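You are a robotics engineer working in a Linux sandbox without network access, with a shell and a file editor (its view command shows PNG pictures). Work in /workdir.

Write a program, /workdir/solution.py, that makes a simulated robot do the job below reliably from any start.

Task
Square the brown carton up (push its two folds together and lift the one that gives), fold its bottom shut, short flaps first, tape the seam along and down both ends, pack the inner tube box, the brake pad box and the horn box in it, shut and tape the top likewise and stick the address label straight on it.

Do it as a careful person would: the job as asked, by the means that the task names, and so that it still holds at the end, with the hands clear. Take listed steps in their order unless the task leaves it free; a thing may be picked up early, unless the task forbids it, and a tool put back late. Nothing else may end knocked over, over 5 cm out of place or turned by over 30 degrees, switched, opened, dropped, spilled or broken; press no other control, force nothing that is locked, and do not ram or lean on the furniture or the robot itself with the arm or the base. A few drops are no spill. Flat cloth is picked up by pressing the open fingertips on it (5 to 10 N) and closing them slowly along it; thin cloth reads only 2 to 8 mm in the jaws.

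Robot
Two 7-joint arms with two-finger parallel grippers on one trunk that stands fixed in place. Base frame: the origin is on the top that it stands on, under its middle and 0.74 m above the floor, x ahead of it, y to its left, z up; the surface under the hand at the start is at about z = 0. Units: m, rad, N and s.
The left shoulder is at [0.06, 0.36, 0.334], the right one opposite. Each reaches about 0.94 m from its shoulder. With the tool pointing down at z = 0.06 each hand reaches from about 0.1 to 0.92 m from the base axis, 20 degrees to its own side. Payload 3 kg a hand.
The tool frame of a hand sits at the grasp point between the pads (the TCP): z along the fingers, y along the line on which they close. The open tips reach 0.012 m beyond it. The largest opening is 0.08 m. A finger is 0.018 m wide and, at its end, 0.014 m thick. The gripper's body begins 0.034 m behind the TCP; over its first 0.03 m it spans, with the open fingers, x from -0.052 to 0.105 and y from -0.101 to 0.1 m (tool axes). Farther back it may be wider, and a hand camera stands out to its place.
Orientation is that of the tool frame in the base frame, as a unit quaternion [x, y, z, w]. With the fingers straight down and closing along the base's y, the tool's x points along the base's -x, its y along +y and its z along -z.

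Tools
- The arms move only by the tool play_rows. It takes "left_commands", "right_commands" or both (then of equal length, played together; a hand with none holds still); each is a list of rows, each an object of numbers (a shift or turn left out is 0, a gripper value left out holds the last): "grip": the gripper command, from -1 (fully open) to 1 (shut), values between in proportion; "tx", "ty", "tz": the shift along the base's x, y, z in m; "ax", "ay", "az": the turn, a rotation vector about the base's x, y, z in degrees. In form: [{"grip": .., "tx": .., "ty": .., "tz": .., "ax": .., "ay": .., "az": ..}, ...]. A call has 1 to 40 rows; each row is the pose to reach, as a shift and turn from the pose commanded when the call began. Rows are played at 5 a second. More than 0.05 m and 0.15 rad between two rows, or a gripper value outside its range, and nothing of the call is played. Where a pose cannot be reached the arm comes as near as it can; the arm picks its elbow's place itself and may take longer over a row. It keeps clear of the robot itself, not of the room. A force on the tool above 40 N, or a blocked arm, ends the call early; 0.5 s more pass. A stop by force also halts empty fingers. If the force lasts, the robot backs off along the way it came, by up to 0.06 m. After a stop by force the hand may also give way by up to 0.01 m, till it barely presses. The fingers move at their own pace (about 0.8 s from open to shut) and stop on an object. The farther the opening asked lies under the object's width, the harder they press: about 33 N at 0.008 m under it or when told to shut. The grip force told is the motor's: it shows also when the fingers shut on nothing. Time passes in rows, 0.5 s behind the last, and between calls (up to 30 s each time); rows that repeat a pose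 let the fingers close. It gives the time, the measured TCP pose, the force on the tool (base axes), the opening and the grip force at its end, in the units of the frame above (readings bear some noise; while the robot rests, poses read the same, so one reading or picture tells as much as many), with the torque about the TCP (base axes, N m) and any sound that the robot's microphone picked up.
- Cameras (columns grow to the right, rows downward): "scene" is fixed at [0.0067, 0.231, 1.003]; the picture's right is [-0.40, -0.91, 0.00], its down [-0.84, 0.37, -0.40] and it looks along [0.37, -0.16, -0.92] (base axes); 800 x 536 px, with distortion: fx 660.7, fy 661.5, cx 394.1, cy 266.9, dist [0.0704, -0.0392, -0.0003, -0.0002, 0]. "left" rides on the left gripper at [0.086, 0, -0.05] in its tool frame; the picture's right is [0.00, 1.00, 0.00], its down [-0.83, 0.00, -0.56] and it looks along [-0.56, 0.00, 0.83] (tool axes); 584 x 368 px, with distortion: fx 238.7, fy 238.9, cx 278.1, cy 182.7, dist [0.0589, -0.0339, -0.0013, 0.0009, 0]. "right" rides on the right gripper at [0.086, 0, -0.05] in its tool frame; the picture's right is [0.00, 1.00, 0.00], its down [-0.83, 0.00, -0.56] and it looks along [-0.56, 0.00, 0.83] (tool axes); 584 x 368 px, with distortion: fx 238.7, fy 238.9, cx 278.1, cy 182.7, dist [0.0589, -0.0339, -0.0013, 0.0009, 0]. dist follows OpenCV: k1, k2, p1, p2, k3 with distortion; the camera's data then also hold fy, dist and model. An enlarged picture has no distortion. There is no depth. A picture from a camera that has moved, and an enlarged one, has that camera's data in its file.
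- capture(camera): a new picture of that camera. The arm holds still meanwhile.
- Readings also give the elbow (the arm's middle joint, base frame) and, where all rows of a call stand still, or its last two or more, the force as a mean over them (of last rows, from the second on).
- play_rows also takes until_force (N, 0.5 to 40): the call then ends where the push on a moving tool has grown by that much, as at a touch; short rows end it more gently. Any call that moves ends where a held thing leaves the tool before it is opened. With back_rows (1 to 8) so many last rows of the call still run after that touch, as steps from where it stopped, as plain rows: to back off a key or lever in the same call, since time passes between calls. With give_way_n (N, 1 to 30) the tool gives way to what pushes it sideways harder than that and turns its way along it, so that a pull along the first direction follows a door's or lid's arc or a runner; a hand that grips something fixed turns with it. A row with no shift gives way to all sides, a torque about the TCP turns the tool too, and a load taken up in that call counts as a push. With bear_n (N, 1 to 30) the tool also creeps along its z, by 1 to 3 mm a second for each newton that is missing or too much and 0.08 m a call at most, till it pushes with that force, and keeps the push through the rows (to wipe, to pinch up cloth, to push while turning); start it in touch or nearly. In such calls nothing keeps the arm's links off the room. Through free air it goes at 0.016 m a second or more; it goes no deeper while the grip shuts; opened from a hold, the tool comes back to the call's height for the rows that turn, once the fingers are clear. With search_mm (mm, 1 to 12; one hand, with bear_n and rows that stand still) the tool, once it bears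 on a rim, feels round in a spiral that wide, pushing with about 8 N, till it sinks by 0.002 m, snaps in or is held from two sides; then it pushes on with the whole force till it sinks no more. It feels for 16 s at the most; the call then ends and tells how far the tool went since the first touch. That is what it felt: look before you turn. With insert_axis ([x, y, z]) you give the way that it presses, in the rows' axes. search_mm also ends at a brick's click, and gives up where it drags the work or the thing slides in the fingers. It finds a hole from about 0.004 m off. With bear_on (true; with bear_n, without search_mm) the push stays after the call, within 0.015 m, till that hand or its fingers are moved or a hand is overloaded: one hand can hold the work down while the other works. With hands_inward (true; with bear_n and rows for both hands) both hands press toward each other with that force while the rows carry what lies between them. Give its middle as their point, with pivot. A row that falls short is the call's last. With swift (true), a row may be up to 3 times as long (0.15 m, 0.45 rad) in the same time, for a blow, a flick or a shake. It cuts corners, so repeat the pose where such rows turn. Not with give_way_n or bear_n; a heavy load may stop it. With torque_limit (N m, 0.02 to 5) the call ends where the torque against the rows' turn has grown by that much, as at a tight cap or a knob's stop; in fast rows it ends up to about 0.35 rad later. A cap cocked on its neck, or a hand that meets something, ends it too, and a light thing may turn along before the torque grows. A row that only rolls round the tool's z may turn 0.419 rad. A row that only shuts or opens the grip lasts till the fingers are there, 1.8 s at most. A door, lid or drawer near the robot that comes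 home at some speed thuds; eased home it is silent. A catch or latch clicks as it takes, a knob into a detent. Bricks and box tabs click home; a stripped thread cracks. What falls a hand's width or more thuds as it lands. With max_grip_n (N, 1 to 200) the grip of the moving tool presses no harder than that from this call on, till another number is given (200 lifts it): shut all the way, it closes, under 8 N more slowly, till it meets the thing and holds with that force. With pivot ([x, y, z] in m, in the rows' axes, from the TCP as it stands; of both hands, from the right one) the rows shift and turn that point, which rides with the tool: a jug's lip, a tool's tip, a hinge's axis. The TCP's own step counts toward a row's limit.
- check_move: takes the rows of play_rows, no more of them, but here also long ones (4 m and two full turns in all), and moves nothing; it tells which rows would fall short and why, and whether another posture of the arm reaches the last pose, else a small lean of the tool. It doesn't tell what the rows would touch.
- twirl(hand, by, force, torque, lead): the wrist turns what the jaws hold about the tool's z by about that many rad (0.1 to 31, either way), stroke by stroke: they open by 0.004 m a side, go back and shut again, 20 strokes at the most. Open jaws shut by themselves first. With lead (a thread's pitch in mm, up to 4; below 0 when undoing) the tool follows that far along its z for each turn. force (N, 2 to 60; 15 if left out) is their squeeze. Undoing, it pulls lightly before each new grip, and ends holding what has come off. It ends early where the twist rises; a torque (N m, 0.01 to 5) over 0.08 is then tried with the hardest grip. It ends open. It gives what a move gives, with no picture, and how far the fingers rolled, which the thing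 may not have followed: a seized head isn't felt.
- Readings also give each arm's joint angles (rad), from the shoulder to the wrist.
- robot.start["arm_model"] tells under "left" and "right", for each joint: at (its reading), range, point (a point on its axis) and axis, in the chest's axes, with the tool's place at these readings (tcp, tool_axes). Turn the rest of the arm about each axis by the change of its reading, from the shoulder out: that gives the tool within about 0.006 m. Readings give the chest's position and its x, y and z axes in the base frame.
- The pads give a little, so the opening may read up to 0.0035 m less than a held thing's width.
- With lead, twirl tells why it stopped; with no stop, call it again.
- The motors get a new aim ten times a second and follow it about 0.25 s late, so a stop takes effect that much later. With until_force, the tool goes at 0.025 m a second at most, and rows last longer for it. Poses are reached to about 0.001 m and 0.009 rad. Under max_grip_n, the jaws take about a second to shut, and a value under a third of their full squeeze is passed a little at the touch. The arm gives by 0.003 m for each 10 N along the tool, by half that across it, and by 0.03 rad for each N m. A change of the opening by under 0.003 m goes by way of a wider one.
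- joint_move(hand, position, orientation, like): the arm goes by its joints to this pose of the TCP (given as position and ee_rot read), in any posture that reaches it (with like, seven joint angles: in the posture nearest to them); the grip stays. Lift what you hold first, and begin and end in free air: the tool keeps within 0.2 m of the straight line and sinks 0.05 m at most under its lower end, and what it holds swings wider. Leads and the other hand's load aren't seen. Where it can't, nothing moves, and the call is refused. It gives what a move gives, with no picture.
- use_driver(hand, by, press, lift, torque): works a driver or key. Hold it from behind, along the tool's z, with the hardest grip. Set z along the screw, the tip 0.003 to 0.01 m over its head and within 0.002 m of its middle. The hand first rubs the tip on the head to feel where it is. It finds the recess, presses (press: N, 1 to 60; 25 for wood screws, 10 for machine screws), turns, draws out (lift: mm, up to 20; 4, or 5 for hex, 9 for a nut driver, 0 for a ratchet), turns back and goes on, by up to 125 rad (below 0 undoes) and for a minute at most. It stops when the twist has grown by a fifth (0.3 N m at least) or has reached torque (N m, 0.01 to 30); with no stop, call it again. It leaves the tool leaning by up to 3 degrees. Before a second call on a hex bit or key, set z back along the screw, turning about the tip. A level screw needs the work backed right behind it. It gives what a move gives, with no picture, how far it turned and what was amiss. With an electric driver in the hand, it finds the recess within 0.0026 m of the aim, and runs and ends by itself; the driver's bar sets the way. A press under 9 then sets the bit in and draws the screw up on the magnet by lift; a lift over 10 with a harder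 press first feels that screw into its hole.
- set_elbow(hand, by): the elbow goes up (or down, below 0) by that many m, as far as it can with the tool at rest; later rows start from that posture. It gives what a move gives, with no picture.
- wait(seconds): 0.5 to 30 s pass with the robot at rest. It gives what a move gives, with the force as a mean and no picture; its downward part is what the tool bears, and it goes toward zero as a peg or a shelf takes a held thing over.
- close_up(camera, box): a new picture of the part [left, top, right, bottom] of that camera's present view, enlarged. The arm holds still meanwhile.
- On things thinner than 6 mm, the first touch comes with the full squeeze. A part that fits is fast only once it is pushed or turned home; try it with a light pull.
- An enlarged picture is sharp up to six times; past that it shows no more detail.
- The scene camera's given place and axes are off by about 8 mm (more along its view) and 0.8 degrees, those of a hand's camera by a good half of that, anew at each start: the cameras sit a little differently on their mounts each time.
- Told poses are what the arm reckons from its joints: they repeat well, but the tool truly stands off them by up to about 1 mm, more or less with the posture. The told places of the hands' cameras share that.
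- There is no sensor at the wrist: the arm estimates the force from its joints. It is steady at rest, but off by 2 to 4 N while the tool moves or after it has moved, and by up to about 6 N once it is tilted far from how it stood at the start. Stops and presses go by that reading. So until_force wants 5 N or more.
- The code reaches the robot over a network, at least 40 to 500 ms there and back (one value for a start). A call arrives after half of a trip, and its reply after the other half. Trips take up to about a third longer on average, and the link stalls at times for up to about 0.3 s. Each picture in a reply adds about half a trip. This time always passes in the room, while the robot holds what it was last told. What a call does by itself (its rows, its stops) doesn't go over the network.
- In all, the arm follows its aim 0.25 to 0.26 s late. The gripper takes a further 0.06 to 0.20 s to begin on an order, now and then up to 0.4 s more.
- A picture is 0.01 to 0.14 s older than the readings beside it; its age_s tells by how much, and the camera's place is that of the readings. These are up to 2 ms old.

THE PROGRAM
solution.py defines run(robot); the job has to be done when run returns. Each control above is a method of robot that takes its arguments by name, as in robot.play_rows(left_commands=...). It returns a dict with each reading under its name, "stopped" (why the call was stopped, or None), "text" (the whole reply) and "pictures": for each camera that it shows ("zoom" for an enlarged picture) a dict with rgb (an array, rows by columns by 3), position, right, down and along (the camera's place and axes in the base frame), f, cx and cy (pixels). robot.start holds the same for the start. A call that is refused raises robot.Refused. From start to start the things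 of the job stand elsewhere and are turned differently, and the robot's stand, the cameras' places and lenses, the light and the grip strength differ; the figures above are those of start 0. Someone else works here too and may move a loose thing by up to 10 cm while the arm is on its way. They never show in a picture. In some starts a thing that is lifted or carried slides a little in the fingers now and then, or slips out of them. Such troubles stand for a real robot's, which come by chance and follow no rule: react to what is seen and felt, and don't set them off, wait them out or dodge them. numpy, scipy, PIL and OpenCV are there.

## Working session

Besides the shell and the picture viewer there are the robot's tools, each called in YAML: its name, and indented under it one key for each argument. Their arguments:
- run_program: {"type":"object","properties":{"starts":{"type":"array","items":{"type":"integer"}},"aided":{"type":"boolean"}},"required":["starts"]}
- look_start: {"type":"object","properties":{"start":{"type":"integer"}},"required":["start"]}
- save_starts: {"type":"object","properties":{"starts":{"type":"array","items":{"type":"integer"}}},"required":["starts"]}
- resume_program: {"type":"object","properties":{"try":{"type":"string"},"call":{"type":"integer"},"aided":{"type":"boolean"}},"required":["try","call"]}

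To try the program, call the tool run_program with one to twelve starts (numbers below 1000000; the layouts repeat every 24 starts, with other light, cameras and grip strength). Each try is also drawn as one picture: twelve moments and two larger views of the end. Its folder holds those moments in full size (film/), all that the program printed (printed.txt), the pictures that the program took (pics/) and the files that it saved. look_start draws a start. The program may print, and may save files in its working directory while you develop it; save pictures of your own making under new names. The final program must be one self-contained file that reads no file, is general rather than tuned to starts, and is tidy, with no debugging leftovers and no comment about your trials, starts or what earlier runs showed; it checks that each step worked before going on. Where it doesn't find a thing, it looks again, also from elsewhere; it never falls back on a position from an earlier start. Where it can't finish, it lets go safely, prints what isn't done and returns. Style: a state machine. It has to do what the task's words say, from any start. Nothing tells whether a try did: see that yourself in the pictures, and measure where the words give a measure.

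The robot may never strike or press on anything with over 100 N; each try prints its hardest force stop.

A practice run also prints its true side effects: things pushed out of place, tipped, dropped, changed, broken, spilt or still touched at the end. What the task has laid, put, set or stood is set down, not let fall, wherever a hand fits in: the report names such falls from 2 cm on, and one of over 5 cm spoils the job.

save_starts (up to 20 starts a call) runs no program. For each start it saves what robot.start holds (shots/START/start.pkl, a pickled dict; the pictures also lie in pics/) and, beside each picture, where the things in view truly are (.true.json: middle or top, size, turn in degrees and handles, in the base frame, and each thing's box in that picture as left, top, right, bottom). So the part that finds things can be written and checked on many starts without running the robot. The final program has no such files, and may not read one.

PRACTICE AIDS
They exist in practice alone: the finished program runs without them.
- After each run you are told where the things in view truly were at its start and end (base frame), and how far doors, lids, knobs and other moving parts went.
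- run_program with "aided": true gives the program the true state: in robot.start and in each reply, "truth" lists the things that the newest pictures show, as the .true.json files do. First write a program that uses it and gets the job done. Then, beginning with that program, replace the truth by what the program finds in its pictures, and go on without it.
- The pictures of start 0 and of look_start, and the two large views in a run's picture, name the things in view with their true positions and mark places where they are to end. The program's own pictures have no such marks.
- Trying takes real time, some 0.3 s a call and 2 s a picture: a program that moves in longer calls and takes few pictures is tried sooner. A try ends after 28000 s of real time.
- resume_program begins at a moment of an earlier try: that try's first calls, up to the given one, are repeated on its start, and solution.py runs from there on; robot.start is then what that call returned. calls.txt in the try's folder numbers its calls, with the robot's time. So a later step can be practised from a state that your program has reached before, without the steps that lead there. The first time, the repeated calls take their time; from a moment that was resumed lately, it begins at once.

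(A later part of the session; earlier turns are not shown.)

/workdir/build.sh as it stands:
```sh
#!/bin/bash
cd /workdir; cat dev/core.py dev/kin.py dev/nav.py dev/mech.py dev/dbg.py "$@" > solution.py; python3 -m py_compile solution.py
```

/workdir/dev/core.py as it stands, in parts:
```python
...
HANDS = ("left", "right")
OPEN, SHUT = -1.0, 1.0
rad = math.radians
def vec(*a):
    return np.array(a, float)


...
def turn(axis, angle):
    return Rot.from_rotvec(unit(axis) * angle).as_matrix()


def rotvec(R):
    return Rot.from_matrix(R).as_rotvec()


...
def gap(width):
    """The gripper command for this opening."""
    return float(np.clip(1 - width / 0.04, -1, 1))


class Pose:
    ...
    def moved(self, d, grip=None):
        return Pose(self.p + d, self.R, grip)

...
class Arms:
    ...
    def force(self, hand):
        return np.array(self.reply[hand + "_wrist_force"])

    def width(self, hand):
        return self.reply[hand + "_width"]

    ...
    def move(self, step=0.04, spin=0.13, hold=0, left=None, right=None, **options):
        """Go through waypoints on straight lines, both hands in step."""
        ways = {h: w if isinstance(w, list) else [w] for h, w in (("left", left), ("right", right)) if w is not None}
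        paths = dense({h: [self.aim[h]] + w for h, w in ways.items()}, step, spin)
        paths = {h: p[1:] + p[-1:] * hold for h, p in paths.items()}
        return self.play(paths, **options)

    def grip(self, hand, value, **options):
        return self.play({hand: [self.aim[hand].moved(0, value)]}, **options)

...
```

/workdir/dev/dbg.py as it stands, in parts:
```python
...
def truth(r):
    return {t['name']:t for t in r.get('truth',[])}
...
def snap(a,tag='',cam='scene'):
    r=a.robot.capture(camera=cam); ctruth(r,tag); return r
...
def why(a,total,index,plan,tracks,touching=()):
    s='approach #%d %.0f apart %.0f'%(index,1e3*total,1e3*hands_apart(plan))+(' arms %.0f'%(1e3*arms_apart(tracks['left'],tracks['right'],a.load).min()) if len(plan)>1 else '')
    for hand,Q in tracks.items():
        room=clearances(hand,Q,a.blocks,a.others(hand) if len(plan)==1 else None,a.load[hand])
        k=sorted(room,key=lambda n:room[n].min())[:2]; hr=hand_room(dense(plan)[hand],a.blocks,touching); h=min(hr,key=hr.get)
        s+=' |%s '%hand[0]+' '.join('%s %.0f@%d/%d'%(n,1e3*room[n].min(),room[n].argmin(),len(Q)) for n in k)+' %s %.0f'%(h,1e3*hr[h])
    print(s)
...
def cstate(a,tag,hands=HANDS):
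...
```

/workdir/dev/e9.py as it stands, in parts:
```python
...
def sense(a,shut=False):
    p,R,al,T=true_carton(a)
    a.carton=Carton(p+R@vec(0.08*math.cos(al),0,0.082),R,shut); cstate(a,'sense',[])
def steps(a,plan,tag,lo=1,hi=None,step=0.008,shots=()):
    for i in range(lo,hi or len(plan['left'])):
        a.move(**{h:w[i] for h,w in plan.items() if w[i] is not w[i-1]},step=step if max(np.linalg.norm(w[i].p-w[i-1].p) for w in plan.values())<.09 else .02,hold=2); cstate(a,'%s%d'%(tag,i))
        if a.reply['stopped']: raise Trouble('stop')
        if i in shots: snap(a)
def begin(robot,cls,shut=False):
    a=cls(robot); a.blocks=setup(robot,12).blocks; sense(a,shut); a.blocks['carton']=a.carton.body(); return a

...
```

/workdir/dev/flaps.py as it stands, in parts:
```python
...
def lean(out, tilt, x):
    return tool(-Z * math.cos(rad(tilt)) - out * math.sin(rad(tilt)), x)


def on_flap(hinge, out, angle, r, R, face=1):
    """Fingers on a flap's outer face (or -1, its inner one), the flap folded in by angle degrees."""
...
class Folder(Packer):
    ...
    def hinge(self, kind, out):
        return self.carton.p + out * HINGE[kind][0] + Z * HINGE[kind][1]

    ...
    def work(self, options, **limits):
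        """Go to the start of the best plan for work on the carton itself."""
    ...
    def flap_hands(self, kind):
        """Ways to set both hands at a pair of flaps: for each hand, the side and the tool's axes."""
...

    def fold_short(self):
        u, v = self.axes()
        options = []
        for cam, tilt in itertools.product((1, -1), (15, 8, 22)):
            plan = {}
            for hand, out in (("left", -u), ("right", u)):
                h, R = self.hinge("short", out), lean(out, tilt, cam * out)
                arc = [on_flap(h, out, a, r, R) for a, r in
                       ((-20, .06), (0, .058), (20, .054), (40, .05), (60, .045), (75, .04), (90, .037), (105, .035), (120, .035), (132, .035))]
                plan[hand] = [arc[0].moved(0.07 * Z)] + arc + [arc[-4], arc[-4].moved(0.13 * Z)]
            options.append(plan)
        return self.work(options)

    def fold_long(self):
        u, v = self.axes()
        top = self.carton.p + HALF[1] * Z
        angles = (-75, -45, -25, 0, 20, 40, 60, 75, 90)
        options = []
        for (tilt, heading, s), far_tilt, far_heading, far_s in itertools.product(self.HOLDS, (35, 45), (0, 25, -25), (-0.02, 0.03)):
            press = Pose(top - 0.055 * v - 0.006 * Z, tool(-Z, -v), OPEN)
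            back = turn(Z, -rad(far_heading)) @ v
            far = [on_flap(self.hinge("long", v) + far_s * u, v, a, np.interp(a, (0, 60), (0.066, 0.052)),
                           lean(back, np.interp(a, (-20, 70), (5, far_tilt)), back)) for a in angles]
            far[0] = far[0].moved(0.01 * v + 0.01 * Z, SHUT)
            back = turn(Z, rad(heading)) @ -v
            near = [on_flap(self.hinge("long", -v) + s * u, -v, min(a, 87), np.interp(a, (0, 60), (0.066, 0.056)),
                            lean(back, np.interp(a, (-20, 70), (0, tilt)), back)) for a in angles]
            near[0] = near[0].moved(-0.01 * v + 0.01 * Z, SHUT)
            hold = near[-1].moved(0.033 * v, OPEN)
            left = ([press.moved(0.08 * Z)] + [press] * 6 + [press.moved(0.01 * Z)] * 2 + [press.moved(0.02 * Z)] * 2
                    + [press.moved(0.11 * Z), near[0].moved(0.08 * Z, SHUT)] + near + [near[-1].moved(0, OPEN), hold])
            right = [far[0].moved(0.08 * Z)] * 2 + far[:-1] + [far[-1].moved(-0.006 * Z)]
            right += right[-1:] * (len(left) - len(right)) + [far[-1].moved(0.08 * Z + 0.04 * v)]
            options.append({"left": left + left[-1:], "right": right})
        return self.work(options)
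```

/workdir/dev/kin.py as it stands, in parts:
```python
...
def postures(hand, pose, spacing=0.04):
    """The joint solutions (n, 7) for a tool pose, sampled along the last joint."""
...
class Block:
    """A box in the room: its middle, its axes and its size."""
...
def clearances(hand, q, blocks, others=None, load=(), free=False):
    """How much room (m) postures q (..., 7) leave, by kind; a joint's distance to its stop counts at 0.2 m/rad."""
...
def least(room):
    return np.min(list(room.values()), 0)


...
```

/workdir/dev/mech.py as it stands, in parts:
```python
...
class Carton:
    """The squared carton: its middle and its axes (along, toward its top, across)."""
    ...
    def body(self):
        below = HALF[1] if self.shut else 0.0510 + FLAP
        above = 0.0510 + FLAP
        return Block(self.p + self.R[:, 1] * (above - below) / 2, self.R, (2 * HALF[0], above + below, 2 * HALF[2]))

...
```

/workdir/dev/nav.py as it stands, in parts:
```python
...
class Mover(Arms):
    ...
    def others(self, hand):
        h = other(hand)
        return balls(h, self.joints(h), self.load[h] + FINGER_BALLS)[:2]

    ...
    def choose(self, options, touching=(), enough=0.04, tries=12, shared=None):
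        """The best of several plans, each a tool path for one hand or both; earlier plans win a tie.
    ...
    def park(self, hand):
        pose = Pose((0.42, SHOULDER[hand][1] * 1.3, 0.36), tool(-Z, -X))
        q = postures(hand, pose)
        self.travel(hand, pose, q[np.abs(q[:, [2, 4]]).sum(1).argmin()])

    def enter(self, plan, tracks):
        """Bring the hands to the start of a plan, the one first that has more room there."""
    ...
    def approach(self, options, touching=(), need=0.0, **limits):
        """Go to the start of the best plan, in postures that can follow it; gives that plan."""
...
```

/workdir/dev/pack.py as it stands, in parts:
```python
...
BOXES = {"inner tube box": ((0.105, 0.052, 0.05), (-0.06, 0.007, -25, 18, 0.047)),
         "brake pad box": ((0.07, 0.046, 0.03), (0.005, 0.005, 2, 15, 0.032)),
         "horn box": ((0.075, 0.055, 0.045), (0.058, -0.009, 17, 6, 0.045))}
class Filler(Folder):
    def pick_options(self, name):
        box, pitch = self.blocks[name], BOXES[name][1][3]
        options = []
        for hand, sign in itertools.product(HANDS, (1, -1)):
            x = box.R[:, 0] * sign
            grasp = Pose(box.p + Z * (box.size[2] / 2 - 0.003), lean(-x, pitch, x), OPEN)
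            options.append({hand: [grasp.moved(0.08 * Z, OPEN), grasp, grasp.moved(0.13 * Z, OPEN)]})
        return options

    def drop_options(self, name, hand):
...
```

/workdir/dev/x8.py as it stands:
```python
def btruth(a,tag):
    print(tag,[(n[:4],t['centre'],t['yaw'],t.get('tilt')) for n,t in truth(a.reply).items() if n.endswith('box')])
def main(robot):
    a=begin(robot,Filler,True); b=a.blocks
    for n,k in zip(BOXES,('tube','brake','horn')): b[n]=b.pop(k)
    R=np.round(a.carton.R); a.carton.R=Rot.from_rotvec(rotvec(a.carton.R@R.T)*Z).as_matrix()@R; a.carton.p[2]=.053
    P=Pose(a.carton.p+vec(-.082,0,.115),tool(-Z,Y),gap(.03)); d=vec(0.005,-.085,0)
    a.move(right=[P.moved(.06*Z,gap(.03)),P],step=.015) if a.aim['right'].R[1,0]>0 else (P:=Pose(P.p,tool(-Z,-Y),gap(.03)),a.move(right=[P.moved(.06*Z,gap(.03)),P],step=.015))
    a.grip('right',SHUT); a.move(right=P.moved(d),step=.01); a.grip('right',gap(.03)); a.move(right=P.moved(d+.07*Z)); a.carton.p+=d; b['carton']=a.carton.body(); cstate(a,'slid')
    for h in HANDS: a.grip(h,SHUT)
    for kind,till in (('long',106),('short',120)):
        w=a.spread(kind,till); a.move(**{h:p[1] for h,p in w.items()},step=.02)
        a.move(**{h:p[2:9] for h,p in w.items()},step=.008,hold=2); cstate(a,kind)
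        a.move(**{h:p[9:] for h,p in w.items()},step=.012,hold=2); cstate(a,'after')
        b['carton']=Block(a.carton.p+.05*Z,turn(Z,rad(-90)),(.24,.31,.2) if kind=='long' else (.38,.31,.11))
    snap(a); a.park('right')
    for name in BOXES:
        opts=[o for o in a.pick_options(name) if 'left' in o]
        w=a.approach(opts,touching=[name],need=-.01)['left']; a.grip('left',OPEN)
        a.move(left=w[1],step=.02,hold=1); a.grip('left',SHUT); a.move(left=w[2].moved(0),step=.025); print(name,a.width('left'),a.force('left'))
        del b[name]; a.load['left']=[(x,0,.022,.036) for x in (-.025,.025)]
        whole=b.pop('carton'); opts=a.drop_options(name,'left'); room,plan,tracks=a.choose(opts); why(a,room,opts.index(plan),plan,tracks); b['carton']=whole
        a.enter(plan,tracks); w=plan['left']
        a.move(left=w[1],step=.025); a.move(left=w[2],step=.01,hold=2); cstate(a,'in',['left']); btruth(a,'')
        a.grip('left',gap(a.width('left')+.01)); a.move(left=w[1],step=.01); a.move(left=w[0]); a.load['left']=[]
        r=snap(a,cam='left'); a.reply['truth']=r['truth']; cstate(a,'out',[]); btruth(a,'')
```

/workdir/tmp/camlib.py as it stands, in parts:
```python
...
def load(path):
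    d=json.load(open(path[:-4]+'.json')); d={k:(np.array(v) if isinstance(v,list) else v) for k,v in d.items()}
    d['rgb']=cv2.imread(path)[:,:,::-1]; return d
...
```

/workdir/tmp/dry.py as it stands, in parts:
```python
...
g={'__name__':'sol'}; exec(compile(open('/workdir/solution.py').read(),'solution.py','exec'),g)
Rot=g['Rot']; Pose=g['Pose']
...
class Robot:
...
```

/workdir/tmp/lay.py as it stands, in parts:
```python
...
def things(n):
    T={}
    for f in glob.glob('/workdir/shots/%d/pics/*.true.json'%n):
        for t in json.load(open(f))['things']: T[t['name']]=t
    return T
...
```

View /workdir/start0/pics/000_scene.png

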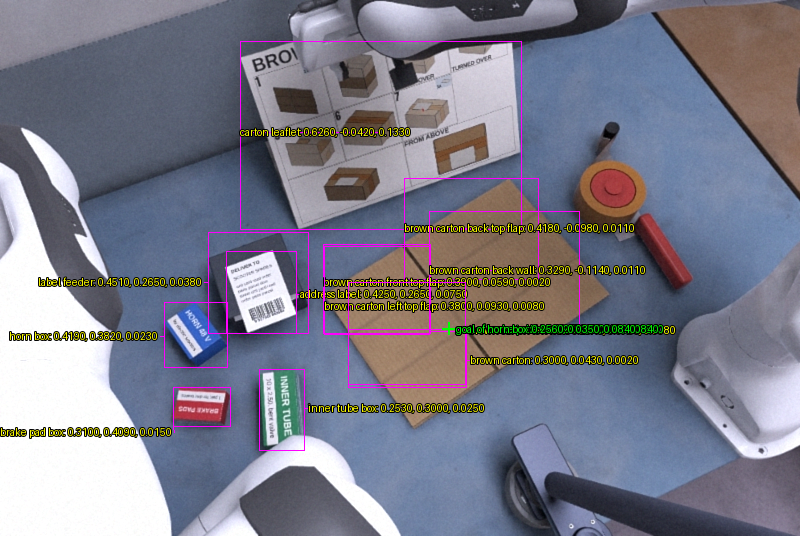

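```bash
cd /workdir && python3 tmp/lay.py && python3 - <<'E'
import sys; sys.path.insert(0,'tmp')
from lay import things
import numpy as np
for n in range(24):
    T=things(n); s='%2d '%n
    for k in ('inner tube box','brake pad box','horn box','label feeder','brown carton','red tape gun'):
        t=T.get(k); s+=' %s(%.2f,%5.2f,%4d)'%(k[:2],*t['centre'][:2],t['yaw']) if t else ' '*20
    print(s)
E
```

```text
 0  in(0.25, 0.30, 164) br(0.31, 0.41,  62) ho(0.42, 0.38,-165) la(0.45, 0.27, -91) br(0.30, 0.04, -80)                    
 1  in(0.20, 0.26, 113) br(0.26, 0.42, -81) ho(0.36, 0.39,-123) la(0.54, 0.22, -72) br(0.32, 0.05, -82) re(0.31,-0.34, -20)
 2  in(0.18, 0.21,-145) br(0.28, 0.46,-141) ho(0.32, 0.30,  -7) la(0.51, 0.22, -77) br(0.30, 0.02, -88)                    
 3  in(0.28, 0.29,  77) br(0.27, 0.43,  58) ho(0.42, 0.41, -41) la(0.49, 0.23, -89) br(0.30, 0.06, -88)                    
 4  in(0.20, 0.15, 132) br(0.33, 0.36, 130) ho(0.34, 0.23, 101) la(0.48, 0.23, -63)                                        
 5  in(0.24, 0.32, 150) br(0.35, 0.33, -76) ho(0.43, 0.47,  77) la(0.47, 0.33, -98) br(0.29, 0.12, -79)                    
 6  in(0.26, 0.24, 161) br(0.36, 0.41,-118) ho(0.23, 0.34,  -3) la(0.40, 0.24, -90) br(0.25, 0.00,-105)                    
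 7  in(0.20, 0.25, 152) br(0.26, 0.41,  88) ho(0.33, 0.24,  73) la(0.53, 0.21, -74) br(0.30, 0.01, -71)                    
 8  in(0.43, 0.43,-132) br(0.34, 0.26, 108) ho(0.20, 0.27,  44) la(0.48, 0.25, -96) br(0.25, 0.02, -67)                    
 9  in(0.17, 0.23, -87) br(0.30, 0.24, -68) ho(0.37, 0.43, 175) la(0.49, 0.28,-112) br(0.27, 0.00, -95)                    
10  in(0.40, 0.62,  35) br(0.13, 0.59,-128) ho(0.25, 0.43, -35) la(0.51, 0.46,-103) br(0.28, 0.25, -75) re(0.37,-0.18,   1)
11  in(0.22, 0.44, -64) br(0.40, 0.58, -33) ho(0.35, 0.45, 123) la(0.52, 0.43, -89) br(0.22, 0.22,-106)                    
12  in(0.28, 0.28,   4) br(0.23, 0.38,-121) ho(0.39, 0.42,-157) la(0.53, 0.24, -87) br(0.37, 0.02, -94)                    
13  in(0.26, 0.23,  -3) br(0.28, 0.35, -73) ho(0.37, 0.22,-179) la(0.50, 0.27, -75) br(0.29, 0.05, -99)                    
14  in(0.29, 0.39,-109) br(0.19, 0.53,-124) ho(0.38, 0.53, -36) la(0.53, 0.35, -89) br(0.30, 0.17, -64)                    
15  in(0.24, 0.33, -42) br(0.29, 0.52,  43) ho(0.40, 0.32,-157) la(0.53, 0.29, -98) br(0.26, 0.09,-107)                    
16  in(0.28, 0.23, -55) br(0.28, 0.36, 159) ho(0.42, 0.42, 179) la(0.49, 0.24, -88) br(0.37, 0.03, -95)                    
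17  in(0.25, 0.64,-137) br(0.46, 0.62, -22) ho(0.30, 0.43,  50) la(0.45, 0.45,-105) br(0.28, 0.20, -68) re(0.34,-0.17, -19)
18  in(0.28, 0.48,  73) br(0.25, 0.62, 160) ho(0.37, 0.59, -92)                     br(0.35, 0.22,-104)                    
19  in(0.34, 0.23,-155) br(0.16, 0.22, -19) ho(0.32, 0.35,  38) la(0.52, 0.24, -75)                                        
20  in(0.23, 0.42,-167) br(0.29, 0.53, 178) ho(0.34, 0.62,  80) la(0.46, 0.45,-103) br(0.24, 0.23, -64)                    
21  in(0.31, 0.42,-114) br(0.04, 0.23,  60) ho(0.29, 0.26,  36) la(0.51, 0.26,-123) br(0.28, 0.07, -79) re(0.34,-0.40,  14)
22  in(0.18, 0.25, 149) br(0.30, 0.38, 116) ho(0.35, 0.23, 169) la(0.52, 0.25,-103) br(0.22, 0.06, -85) re(0.33,-0.39, -23)
23  in(0.43, 0.60,-115) br(0.18, 0.53,-157) ho(0.37, 0.45, -98) la(0.51, 0.43, -89) br(0.24, 0.21, -79) re(0.28,-0.17, -13)
```

View /workdir/tmp/m.png

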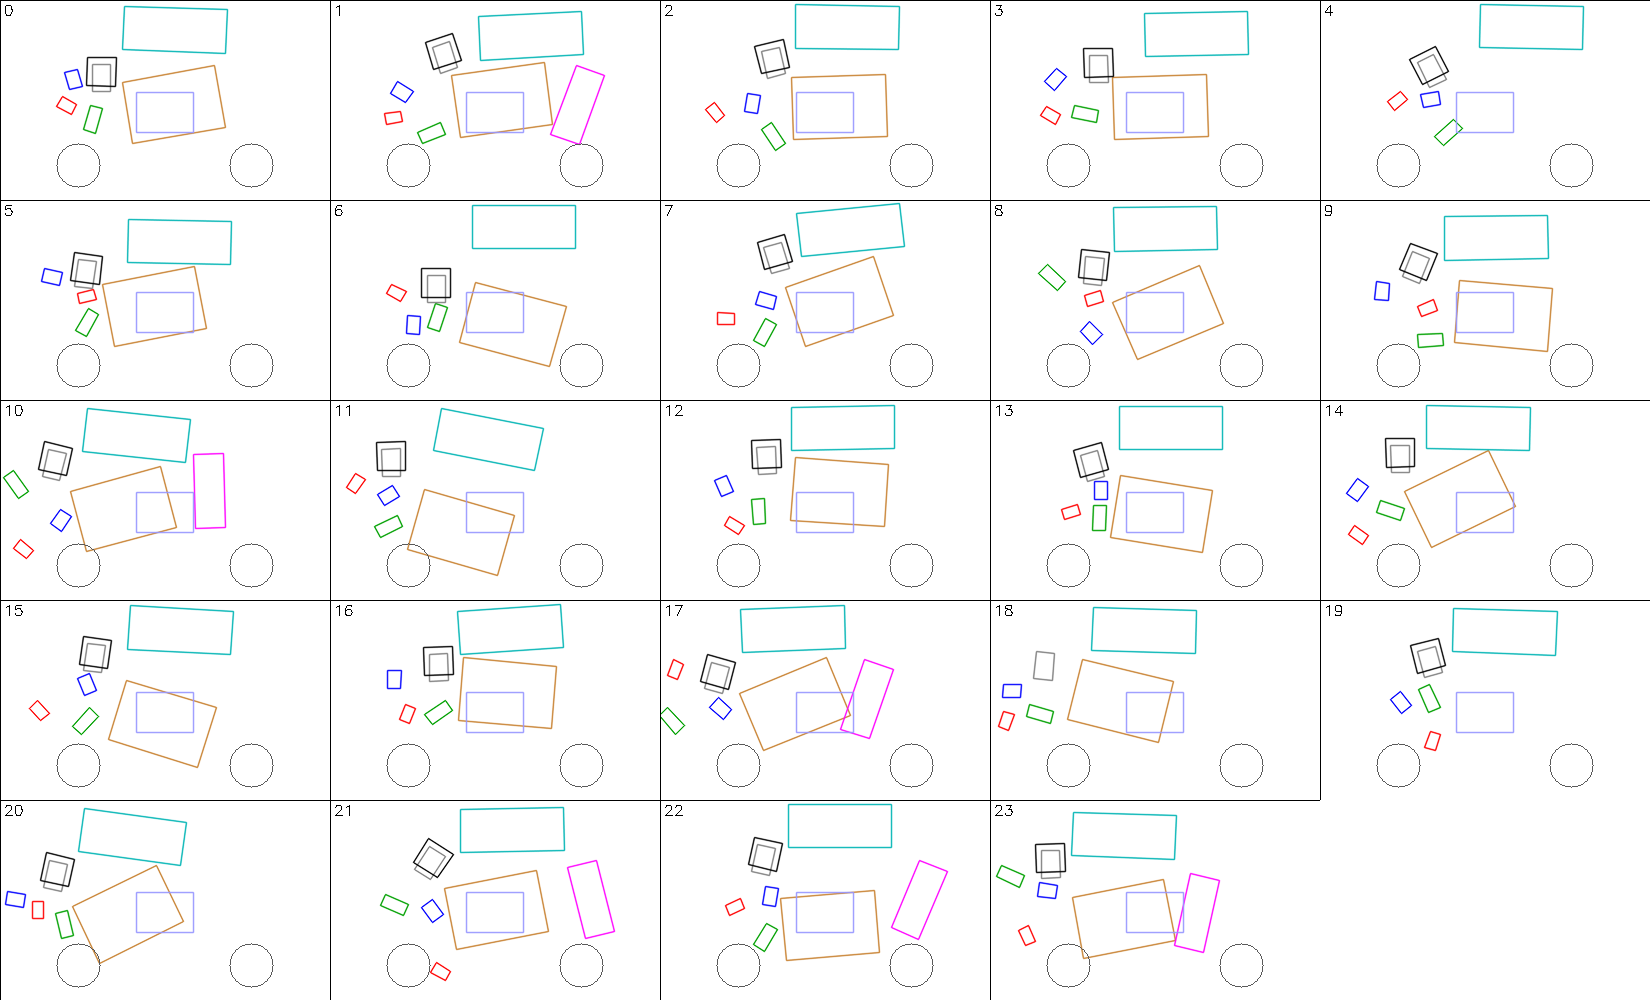

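```bash
cd /workdir && python3 - <<'E'
s=open('dev/x8.py').read()
i=s.index("    snap(a); a.park('right')")
s=s[:i]+'''    snap(a); a.park('right'); a.park('left')
    for name in BOXES:
        plan=a.approach(a.pick_options(name),touching=[name],need=-.01); (h,w),=plan.items(); a.grip(h,OPEN)
        a.move(**{h:w[1]},step=.02,hold=1); a.grip(h,SHUT); a.move(**{h:w[2].moved(0)},step=.025); print(name,a.width(h),a.force(h))
        del b[name]; a.load[h]=[(x,0,.022,.036) for x in (-.025,.025)]
        whole=b.pop('carton'); opts=a.drop_options(name,h); room,plan,tracks=a.choose(opts); why(a,room,opts.index(plan),plan,tracks); b['carton']=whole
        a.enter(plan,tracks); w=plan[h]
        a.move(**{h:w[1]},step=.025); a.move(**{h:w[2]},step=.01,hold=2); cstate(a,'in',[h]); btruth(a,'')
        a.grip(h,gap(a.width(h)+.01)); a.move(**{h:w[1]},step=.01); a.move(**{h:w[0]}); a.load[h]=[]
        r=snap(a,cam=h); a.reply['truth']=r['truth']; cstate(a,'out',[]); btruth(a,''); a.park(h)
    snap(a)
'''
open('dev/x8.py','w').write(s)
E
./build.sh dev/flaps.py dev/pack.py dev/e9.py dev/x8.py && time python3 tmp/dry.py 12 runs/035_start12 -1 2>&1 | cut -c1-200 | grep -v '^ C'
```

```text
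sense t=474 c=[271  3 52] yaw-90.2 up+1:0 al=88 bB=90 fB=90 lB=90 rB=90 
slid t=6 Fl=[ 0 -1 1] Fr=[2 0 1] c=[271  3 52] yaw-90.2 up+1:0 al=88 bB=90 fB=90 lB=90 rB=90 
approach #2 24 apart 46 arms 24 |l self 30@12/14 pole 32@9/14 hand at carton 71 |r self 32@9/14 joints 105@2/14 hand at leaflet 53
long t=22 Fl=[ 0 -1 1] Fr=[2 0 1] c=[271  3 52] yaw-90.2 up+1:0 al=88 bB=90 fB=90 lB=90 rB=90 
after t=26 Fl=[ 0 -1 1] Fr=[2 0 1] c=[271  3 52] yaw-90.2 up+1:0 al=88 bB=90 fB=90 lB=90 rB=90 
approach #4 24 apart 84 arms 63 |l joints 75@8/14 self 79@10/14 hand at carton 37 |r self 25@9/14 joints 27@10/14 hand at gun 27
short t=50 Fl=[ 0 -1 1] Fr=[2 0 1] c=[271  3 52] yaw-90.2 up+1:0 al=88 bB=90 fB=90 lB=90 rB=90 
after t=53 Fl=[ 0 -1 1] Fr=[2 0 1] c=[271  3 52] yaw-90.2 up+1:0 al=88 bB=90 fB=90 lB=90 rB=90 
approach #3 39 apart 1000 |r other arm 39@6/7 inner tube box 80@2/7 hand at inner tube box 23
inner tube box 0.022 [1.5 0.5 1.2]
approach #1 40 apart 1000 |r joints 57@1/6 self 66@5/6 hand at table 47
in t=82 Fr=[2 0 1] c=[271  3 52] yaw-90.2 up+1:0 al=88 bB=90 fB=90 lB=90 rB=90 
 [('inne', [0.284, 0.276, 0.025], 4.0, 0), ('brak', [0.227, 0.378, 0.015], -121.0, 0), ('horn', [0.392, 0.42, 0.023], -157.0, 0)]
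out t=85 c=[271  3 52] yaw-90.2 up+1:0 al=88 bB=90 fB=90 lB=90 rB=90 
 [('inne', [0.284, 0.276, 0.025], 4.0, 0), ('brak', [0.227, 0.378, 0.015], -121.0, 0), ('horn', [0.392, 0.42, 0.023], -157.0, 0)]
CRASH Trouble('it is out of reach') [('main', 926), ('approach', 523)]
real	0m2.815s
user	0m2.713s
sys	0m0.251s
```

```bash
cd /workdir && cat > tmp/s17.py <<'E'
import sys; sys.path.insert(0,'/workdir/tmp')
from dry import *
globals().update(g)
a=begin(Robot(12,'runs/035_start12',-1),Filler,True); b=a.blocks
for n,k in zip(BOXES,('tube','brake','horn')): b[n]=b.pop(k)
b['carton']=Block(vec(.276,-.082,.103),turn(Z,rad(-90)),(.38,.31,.11))
a.park('right'); a.park('left'); del b['inner tube box']
for name in list(BOXES)[1:]:
  for o in a.pick_options(name):
    room,plan,tr=a.choose([o],[name])
    if plan: why(a,room,0,plan,tr,[name])
    else: print(list(o),'none')
E
python3 tmp/s17.py
```

```text
sense t=474 c=[271  3 52] yaw-90.2 up+1:0 al=88 bB=90 fB=90 lB=90 rB=90 
['left'] none
['left'] none
['right'] none
['right'] none
approach #0 40 apart 1000 |l self 41@1/7 joints 43@4/7 hand at horn box 29
approach #0 37 apart 1000 |l joints 37@5/7 self 58@6/7 hand at horn box 29
['right'] none
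['right'] none
```

```bash
cd /workdir && cat >> tmp/s17.py <<'E'
box=b['brake pad box']
for hand in HANDS:
  for sign in (1,-1):
    for pitch in (-30,-15,0,15,30):
      x=box.R[:,0]*sign; P=Pose(box.p+Z*.012,lean(-x,pitch,x),OPEN)
      q=postures(hand,P)
      if not len(q): print(hand,sign,pitch,'no ik'); continue
      r=clearances(hand,q,b,a.others(hand)); i=least(r).argmax(); k=sorted(r,key=lambda n:r[n][i])[:3]
      print(hand,sign,pitch,[(n,int(1e3*r[n][i])) for n in k],np.round(q[i],2))
E
python3 tmp/s17.py | tail -20
```

```text
left 1 -30 [('self', -42), ('joints', 17), ('carton', 56)] [-1.58 -0.57  2.16  2.95 -2.6   0.1  -2.01]
left 1 -15 [('self', -30), ('joints', 0), ('brake pad box', 82)] [-0.03  0.14 -0.16  3.03 -2.43  0.27 -3.01]
left 1 0 [('self', -17), ('joints', 27), ('brake pad box', 87)] [-0.42  0.25  0.03  2.9  -2.59  0.02 -3.05]
left 1 15 no ik
left 1 30 [('self', 5), ('joints', 7), ('brake pad box', 73)] [-2.21  0.9   1.06  3.   -1.27  0.85  1.31]
left -1 -30 [('self', 5), ('joints', 8), ('brake pad box', 73)] [ 0.89 -0.97 -2.08  3.   -1.31  0.92 -1.81]
left -1 -15 no ik
left -1 0 [('self', -17), ('joints', 24), ('brake pad box', 87)] [-0.49  0.25  0.06  2.92 -2.53  0.03 -0.01]
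left -1 15 [('self', -30), ('joints', 5), ('brake pad box', 82)] [ 0.34  0.17 -0.46  3.01 -2.49  0.22  0.27]
left -1 30 [('self', -42), ('pole', 8), ('joints', 12)] [ 1.96  0.8  -0.57  2.98  2.48  0.14 -3.17]
right 1 -30 [('other arm', -42), ('carton', -2), ('joints', 64)] [-2.54 -1.33 -2.15  1.49 -1.83  0.78  1.27]
right 1 -15 [('other arm', -30), ('pole', 74), ('self', 77)] [ 1.32  0.98  0.04  1.45 -0.25  0.48  0.51]
right 1 0 [('other arm', -17), ('joints', 41), ('self', 77)] [-2.1  -1.15 -2.65  1.15 -0.55  0.96  0.55]
right 1 15 no ik
right 1 30 no ik
right -1 -30 no ik
right -1 -15 no ik
right -1 0 [('other arm', -17), ('self', 44), ('brake pad box', 87)] [ 1.06  1.14  0.44  1.15 -0.5   0.95 -2.61]
right -1 15 [('other arm', -30), ('self', 42), ('carton', 67)] [ 0.92  1.09  0.56  1.39 -0.95  0.66 -2.29]
right -1 30 [('other arm', -42), ('carton', 23), ('self', 38)] [ 1.39  0.96 -0.1   1.57 -0.63  0.14 -2.21]
```

```bash
cd /workdir
python3 - <<'E'
s=open('dev/pack.py').read()
s=s.replace('''    def pick_options(self, name):
        box, pitch = self.blocks[name], BOXES[name][1][3]
        options = []
        for hand, sign in itertools.product(HANDS, (1, -1)):
            x = box.R[:, 0] * sign
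''','''    def pick_options(self, name, skews=(0,), pitches=None):
        box = self.blocks[name]
        options = []
        for skew, pitch, hand, sign in itertools.product(skews, pitches or BOXES[name][1][3:4], HANDS, (1, -1)):
            x = turn(Z, rad(skew)) @ box.R[:, 0] * sign
''')
open('dev/pack.py','w').write(s)
s=open('dev/x8.py').read()
s=s.replace('''    for name in BOXES:
''','''    for name in BOXES:
        if name=='brake pad box':
            plan=a.approach(a.pick_options(name,(25,-25,90),(0,20,-20)),touching=[name],need=-.01,tries=40); (h,w),=plan.items(); a.grip(h,OPEN)
            a.move(**{h:w[1]},step=.02,hold=1); a.grip(h,SHUT); a.move(**{h:w[2].moved(0)},step=.025); print(name,a.width(h),a.force(h)); btruth(a,'up')
            box=b.pop(name); opts=[]
            for yaw in (0,180):
                R=turn(Z,rad(yaw))@box.R.T; P=Pose(vec(.31,.29,0)+Z*(w[1].p[2]+.001),R@w[1].R); opts.append({h:[P.moved(.1*Z),P]})
            a.load[h]=[(x,0,.022,.036) for x in (-.025,.025)]
            w=a.approach(opts,need=-.01)[h]; a.move(**{h:w[1]},step=.02,hold=1); a.grip(h,OPEN); a.move(**{h:w[0]}); a.load[h]=[]
            t=truth(snap(a,cam=h)).get(name); print(t); b[name]=Block(t['centre'],turn(Z,rad(t['yaw'])),box.size) if not hasattr(robot._r,'dry_') else Block((.31,.29,.015),np.eye(3),box.size)
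            a.park(h)
''')
open('dev/x8.py','w').write(s)
E
./build.sh dev/flaps.py dev/pack.py dev/e9.py dev/x8.py && time python3 tmp/dry.py 12 runs/035_start12 -1 2>&1 | cut -c1-200 | grep  'approach\|CRASH\|SHORT\|REF'
```

```text
approach #2 24 apart 46 arms 24 |l self 30@12/14 pole 32@9/14 hand at carton 71 |r self 32@9/14 joints 105@2/14 hand at leaflet 53
approach #4 24 apart 84 arms 63 |l joints 75@8/14 self 79@10/14 hand at carton 37 |r self 25@9/14 joints 27@10/14 hand at gun 27
approach #3 39 apart 1000 |r other arm 39@6/7 inner tube box 80@2/7 hand at inner tube box 23
approach #1 40 apart 1000 |r joints 57@1/6 self 66@5/6 hand at table 47
approach #34 17 apart 1000 |r other arm 17@6/7 self 44@2/7 hand at brake pad box 23
approach #0 26 apart 1000 |r self 26@3/4 other arm 34@0/4 hand at horn box 24
approach #2 33 apart 1000 |r self 33@6/7 carton 41@2/7 hand at brake pad box 25
approach #1 40 apart 1000 |r joints 66@2/6 self 83@0/6 hand at table 68
approach #0 40 apart 1000 |l self 41@1/7 joints 43@4/7 hand at horn box 29
approach #0 40 apart 1000 |l self 79@5/6 other arm 85@1/6 hand at table 64
real	0m4.100s
user	0m3.848s
sys	0m0.334s
```

resume_program:
  try: "035_start12"
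  call: 243
  aided: true

```text
start 12: the program ran to its end; ended at 661 s after 89 calls; force stops 0; side effects: none; picture: runs/036_start12/film.png
truly, at the start (base frame, m): brown carton middle [0.371, 0.019, 0.002], turned -94.0 degrees; inner tube box middle [0.284, 0.276, 0.025], turned 4.0 degrees; brown carton inside top [0.327, 0.022, 0.084], turned -94.0 degrees; brake pad box middle [0.227, 0.378, 0.015], turned -121.0 degrees; horn box middle [0.392, 0.42, 0.023], turned -157.0 degrees; address label middle [0.499, 0.243, 0.075], turned -87.0 degrees; carton leaflet middle [0.634, -0.075, 0.133], turned -89.0 degrees; brown carton front top flap middle [0.462, 0.014, 0.002], turned to 0.0 degrees (shut 90.0, open 0.0); brown carton left top flap middle [0.461, 0.049, 0.008], turned to 0.0 degrees (shut 90.0, open 0.0); brown carton back top flap middle [0.452, -0.146, 0.011], turned to 0.0 degrees (shut 90.0, open 0.0); brown carton left wall middle [0.373, 0.054, 0.008], turned to 2.0 degrees (shut 90.0, open 0.0); brown carton back wall middle [0.361, -0.14, 0.011], turned to 178.0 degrees (shut 90.0, open 0.0); label feeder middle [0.525, 0.244, 0.038], turned -87.0 degrees; brown carton left bottom flap middle [0.286, 0.06, 0.008], turned to 0.0 degrees (shut 90.0, open 0.0); brown carton front bottom flap middle [0.28, 0.025, 0.002], turned to 0.0 degrees (shut 90.0, open 0.0); brown carton back bottom flap middle [0.27, -0.134, 0.011], turned to 0.0 degrees (shut 90.0, open 0.0)
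truly, at the end (base frame, m): brown carton middle [0.36, -0.071, 0.052], turned -90.0 degrees; inner tube box middle [0.268, -0.006, 0.032], turned 0.0 degrees; brown carton inside top [0.278, -0.07, 0.008], turned -90.0 degrees; brake pad box middle [0.271, -0.088, 0.02], turned -180.0 degrees; horn box middle [0.268, -0.147, 0.03], turned 0.0 degrees; address label middle [0.499, 0.243, 0.075], turned -87.0 degrees; red tape gun middle [0.327, -0.4, 0.029], turned 28.0 degrees; brown carton right top flap middle [0.278, -0.225, 0.12], turned to -59.1 degrees (shut 90.0, open 0.0); label feeder middle [0.525, 0.244, 0.038], turned -87.0 degrees; brown carton right wall middle [0.277, -0.19, 0.052], turned to 87.7 degrees (shut 90.0, open 0.0)
truly, parts that move: brown carton front top flap turns from 90 (shut) to 0 (open) degrees: 0 at the start, -103.7 to 1.3 on the way, -53.2 at the end; brown carton left top flap turns from 90 (shut) to 0 (open) degrees: 0 at the start, -122.6 to 0 on the way, -64.4 at the end; brown carton back top flap turns from 90 (shut) to 0 (open) degrees: 0 at the start, -104.4 to 0.1 on the way, -53.6 at the end; brown carton left wall turns from 90 (shut) to 0 (open) degrees: 2 at the start, 2 to 87.7 on the way, 87.7 at the end; brown carton back wall turns from 90 (shut) to 0 (open) degrees: 178 at the start, 92.3 to 178 on the way, 92.3 at the end; brown carton left bottom flap turns from 90 (shut) to 0 (open) degrees: 0 at the start, 0 to 89.9 on the way, 89.7 at the end; brown carton front bottom flap turns from 90 (shut) to 0 (open) degrees: 0 at the start, 0 to 90.2 on the way, 90 at the end; brown carton back bottom flap turns from 90 (shut) to 0 (open) degrees: 0 at the start, 0 to 90.2 on the way, 90 at the end
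53 lw=87 bw=92 rtf=-59 lBf=89 bBf=90 rw=87 fBf=90
out t=575 c=[278 -73 52] yaw-90.5 up+1:0 al=88 bB=90 bT=-54 fB=90 fT=-53 lB=90 lT=-64 rT=-59 
 [('inne', [0.268, -0.006, 0.032], 0.0, 0), ('brak', [0.227, 0.378, 0.015], -121.0, 0), ('horn', [0.392, 0.42, 0.023], -157.0, 0)]
approach #34 17 apart 1000 |r other arm 17@6/7 self 44@2/7 hand at brake pad box 23
brake pad box 0.0695 [0.1 0.3 0.5]
up [('inne', [0.268, -0.006, 0.032], 0.0, 0), ('brak', [0.227, 0.378, 0.145], -121.0, 0), ('horn', [0.392, 0.42, 0.023], -157.0, 0)]
approach #0 26 apart 1000 |r self 26@3/4 other arm 34@0/4 hand at horn box 24
 C[0.36, -0.071, 0.052] yaw-90.0 tilt90 sz[0.23, 0.101, 0.004] ltf=-64 lw=87 lBf=89 ftf=-53 fBf=90 bw=92 btf=-53 bBf=90
{'name': 'brake pad box', 'centre': [0.31, 0.291, 0.015], 'size': [0.07, 0.046, 0.03], 'yaw': 0.0, 'tilt': 0, 'foot_top_z': [0.0, 0.03]}
approach #2 33 apart 1000 |r self 33@6/7 carton 42@2/7 hand at brake pad box 25
brake pad box 0.0456 [ 0.2 -0.3  0.3]
approach #1 40 apart 1000 |r joints 65@2/6 self 83@0/6 hand at table 68
in t=625 Fr=[ 1 1 -1] c=[278 -73 52] yaw-90.5 up+1:0 al=88 bB=90 bT=-54 fB=90 fT=-53 lB=90 rB=90 rT=-59 
 [('inne', [0.268, -0.006, 0.032], 0.0, 0), ('brak', [0.271, -0.089, 0.031], -180.0, 2), ('horn', [0.392, 0.42, 0.023], -157.0, 0)]
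 C[0.36, -0.071, 0.052] yaw-90.0 tilt90 sz[0.23, 0.101, 0.004] btf=-53 ftf=-53 rtf=-59 bw=92 rw=87 ltf=-64 lw=87 bBf=90 rBf=89 fBf=90
out t=629 c=[278 -73 52] yaw-90.5 up+1:0 al=88 bB=90 bT=-54 fB=90 fT=-53 lT=-64 rB=90 rT=-59 
 [('inne', [0.268, -0.006, 0.032], 0.0, 0), ('brak', [0.271, -0.088, 0.02], -180.0, 5), ('horn', [0.392, 0.42, 0.023], -157.0, 0)]
approach #0 40 apart 1000 |l self 41@1/7 joints 43@4/7 hand at horn box 29
horn box 0.0547 [ 0.3 -1.1 -1.6]
approach #0 40 apart 1000 |l self 79@5/6 other arm 84@1/6 hand at table 64
in t=652 Fl=[-1 -1 0] c=[278 -73 52] yaw-90.5 up+1:0 al=88 bB=90 bT=-54 fB=90 fT=-53 lB=90 rB=90 rT=-59 
 [('inne', [0.268, -0.006, 0.032], 0.0, 0), ('brak', [0.271, -0.088, 0.02], -180.0, 5), ('horn', [0.268, -0.14, 0.043], 1.0, 17)]
 C[0.36, -0.071, 0.052] yaw-90.0 tilt90 sz[0.23, 0.101, 0.004] rtf=-59 btf=-53 ftf=-53 rw=87 bw=92 rBf=89 bBf=90 ltf=-64 fBf=90 lw=87
out t=656 c=[278 -73 52] yaw-90.5 up+1:0 al=88 bB=90 bT=-54 fB=90 fT=-53 lT=-64 rB=90 rT=-59 
 [('inne', [0.268, -0.006, 0.032], 0.0, 0), ('brak', [0.271, -0.088, 0.02], -180.0, 5), ('horn', [0.268, -0.147, 0.03], 0.0, 0)]
 C[0.36, -0.071, 0.052] yaw-90.0 tilt90 sz[0.23, 0.101, 0.004] rtf=-59 rw=87
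```

View /workdir/runs/036_start12/film.png

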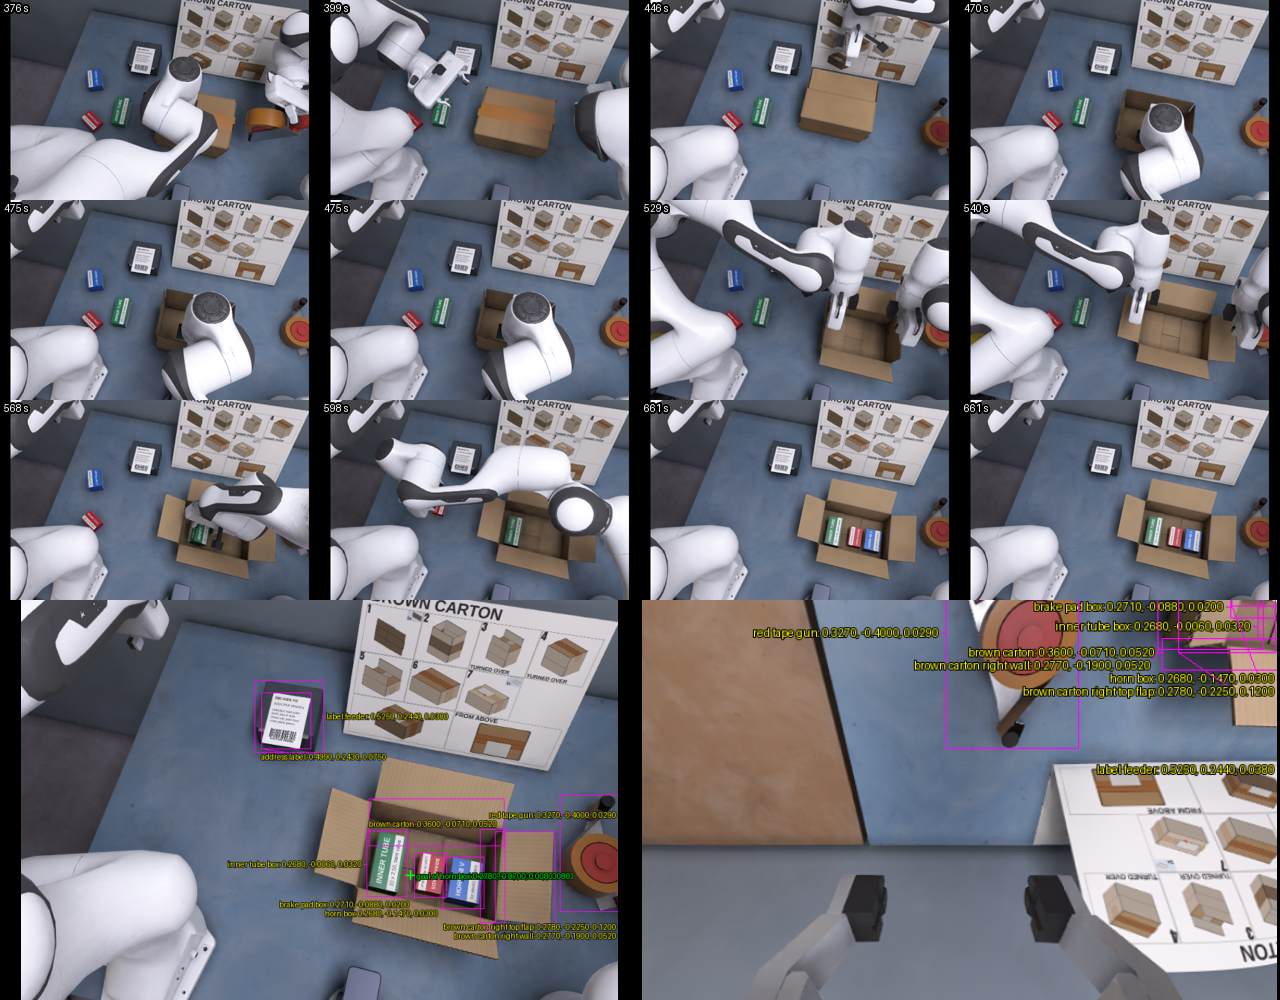

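```bash
cd /workdir && grep -v '^ C' runs/036_start12/printed.txt | cut -c1-200 | head -16; tail -2 runs/036_start12/calls.txt | cut -c1-200; ls runs/036_start12/pics | tail -12
```

```text
sense t=475 c=[270  2 52] yaw-89.9 up+1:0 al=88 bB=90 fB=90 lB=90 
slid t=483 Fl=[ 0 -1 0] Fr=[ 1 2 -1] c=[276 -84 52] yaw-90.2 up+1:0 al=88 bB=90 fB=90 lB=90 
approach #2 24 apart 46 arms 25 |l self 30@12/14 pole 31@9/14 hand at carton 71 |r self 31@9/14 joints 105@2/14 hand at leaflet 53
long t=503 Fl=[-1 0 7] Fr=[-1 1 4] c=[272 -85 52] yaw-90.0 up+1:0 al=88 bB=90 bT=-104 fB=90 fT=-104 lB=90 
after t=506 Fl=[ 0 -1 1] Fr=[ 1 1 -1] c=[271 -85 52] yaw-90.4 up+1:0 al=88 bB=90 bT=-54 fB=90 fT=-53 lB=90 
approach #4 24 apart 84 arms 63 |l joints 83@8/14 self 84@0/14 hand at carton 37 |r joints 25@8/14 self 32@9/14 hand at gun 27
REFUSED left [-0.967  0.154  2.358  2.525 -0.471  0.747  1.749] [-0.328  0.189  2.037  2.393 -0.641  0.858  0.91 ] [ 0.16  -0.083  0.218] [ 0.035 -0.133  0.256] it found no way there; nothing moved
short t=536 Fl=[-1 -2 4] Fr=[1 3 4] c=[279 -73 52] yaw-90.7 up+1:0 al=88 bB=90 bT=-54 fB=90 fT=-53 lB=90 lT=-123 rT=-113 
after t=540 Fl=[-1 -1 0] Fr=[0 2 0] c=[278 -74 52] yaw-90.5 up+1:0 al=88 bB=90 bT=-54 fB=90 fT=-53 lB=90 lT=-64 rT=-59 
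approach #3 38 apart 1000 |r other arm 38@6/7 inner tube box 80@2/7 hand at inner tube box 23
inner tube box 0.0509 [-0.4  0.2 -0.8]
approach #1 40 apart 1000 |r joints 57@1/6 self 66@5/6 hand at table 47
in t=570 Fr=[ 0 2 -2] c=[278 -74 52] yaw-90.5 up+1:0 al=88 bB=90 bT=-54 fB=90 fT=-53 lB=90 lT=-64 rB=90 rT=-59 
 [('inne', [0.268, -0.02, 0.041], 0.0, 25), ('brak', [0.227, 0.378, 0.015], -121.0, 0), ('horn', [0.392, 0.42, 0.023], -157.0, 0)]
out t=575 c=[278 -73 52] yaw-90.5 up+1:0 al=88 bB=90 bT=-54 fB=90 fT=-53 lB=90 lT=-64 rT=-59 
 [('inne', [0.268, -0.006, 0.032], 0.0, 0), ('brak', [0.227, 0.378, 0.015], -121.0, 0), ('horn', [0.392, 0.42, 0.023], -157.0, 0)]
330 660.9 s joint_move
331 661.1 s capture
326_scene.json
326_scene.png
344_right.json
344_right.png
356_right.json
356_right.png
372_right.json
372_right.png
387_left.json
387_left.png
390_scene.json
390_scene.png
```

```bash
cd /workdir
python3 - <<'E'
s=open('dev/flaps.py').read()
a=s.index("    def fold_short"); b=s.index("    def fold_long")
s=s[:a]+'''    def fold_short(self, start, till):
        options = []
        angles = [a for a in (-80, -55, -30, -15, 0, 20, 40, 60, 75, 90, 105, 118) if start <= a] + [till]
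        for way in self.flap_hands("short"):
            plan = {}
            for hand, (out, R) in way.items():
                arc = [on_flap(self.hinge("short", out), out, a, np.interp(a, (-20, 20, 90), (0.06, 0.054, 0.036)), R)
                       for a in angles]
                plan[hand] = [arc[0].moved(0.07 * Z)] + arc + [arc[-4], arc[-4].moved(0.13 * Z)]
            options.append(plan)
        return self.work(options, enough=0.024)

'''+s[b:]
open('dev/flaps.py','w').write(s)
E
cat > dev/x9.py <<'E'
def upright(a):
    R=np.round(a.carton.R); a.carton.R=Rot.from_rotvec(rotvec(a.carton.R@R.T)*Z).as_matrix()@R; a.carton.p[2]=.053
def main(robot):
    a=begin(robot,Filler,True); b=a.blocks; upright(a)
    for k in ('tube','brake','horn'): del b[k]
    b['carton']=Block(a.carton.p+.05*Z,turn(Z,rad(-90)),(.38,.31,.11))
    for h in HANDS: a.grip(h,SHUT)
    w=a.fold_short(-80,122); n=len(w['left'])
    a.move(**{h:p[1] for h,p in w.items()},step=.02)
    for i,j in ((2,4),(4,7),(7,11),(11,n-3),(n-3,n-2),(n-2,n-1),(n-1,n)):
        a.move(**{h:p[i:j] for h,p in w.items()},step=.008 if j<n else .02,hold=2); cstate(a,'sh%d'%j)
    sense(a,True); upright(a); b['carton']=Block(a.carton.p+.05*Z,turn(Z,rad(-90)),(.24,.31,.11))
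    a.grip('left',OPEN)
    plan=a.fold_long(); snap(a,cam='left')
    steps(a,plan,'lo',hi=len(plan['left'])-1)
    a.move(left=a.aim['left'].moved(-0.007*Z),step=0.002,hold=2); cstate(a,'press')
    a.move(right=plan['right'][-1],step=0.02); snap(a); cstate(a,'right off')
E
./build.sh dev/flaps.py dev/pack.py dev/e9.py dev/x9.py && time python3 tmp/dry.py 12 runs/036_start12 -1 2>&1 | cut -c1-200 | grep  'approach\|CRASH\|SHORT\|REF'
```

```text
approach #4 24 apart 55 arms 38 |l joints 62@3/20 self 79@19/20 hand at carton 16 |r joints 24@3/20 self 28@2/20 hand at carton 16
approach #4 -8 apart 21 arms 10 |l pole -8@33/38 self 25@31/38 hand at carton 40 |r self 33@10/38 joints 56@14/38 hand at carton 38
real	0m3.586s
user	0m3.406s
sys	0m0.252s
```

```bash
cd /workdir && cat > tmp/s18.py <<'E'
import sys; sys.path.insert(0,'/workdir/tmp')
from dry import *
globals().update(g)
a=begin(Robot(12,'runs/036_start12',-1),Filler,True); b=a.blocks
for k in ('tube','brake','horn','gun','feeder'): del b[k]
R=np.round(a.carton.R); a.enter=lambda p,t:None
g['why']=lambda *k:None
last={}
ch=a.choose
def choose(*k,**kw):
    r=ch(*k,**kw); last['r']=r; return r
a.choose=choose
for hold in [(25,30,.055),(25,45,.055),(25,60,.055),(15,30,.055),(25,0,.055),(25,-30,.055),(25,-45,.055),(15,-30,.055),(25,-30,.03),(10,0,.055)]:
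  a.HOLDS=[hold]; s=str(hold)
  for x,y in ((.27,-.08),(.28,-.08),(.27,-.04),(.27,0),(.27,.05),(.27,.1)):
    a.carton=Carton((x,y,.053),R,True); b['carton']=a.carton.body()
    try: a.fold_long()
    except Trouble: pass
    s+=' %4.0f'%(1e3*last['r'][0])
  print(s,flush=True)
E
time python3 tmp/s18.py
```

```text
sense t=661 c=[278 -73 52] yaw-90.6 up+1:0 al=88 rT=-59 
(25, 30, 0.055)    9   11   -7   11    9  -23
(25, 45, 0.055)  -18  -18  -13   -4   13   -5
(25, 60, 0.055)  -25  -22  -34  -12    1    6
(15, 30, 0.055)    8   10   15    7    9  -23
(25, 0, 0.055)    4   -0   28   11  -29    1
(25, -30, 0.055)   -2   -1    1  -21    1   -2
(25, -45, 0.055)    4   -3    1   -8    4   -0
(15, -30, 0.055)   -1   -3   -1  -21   -1   -1
(25, -30, 0.03)    3    4  -13  -18   10    3
(10, 0, 0.055)   -3   -3   21   11  -29    1
real	1m3.576s
user	1m0.863s
sys	0m2.519s
```

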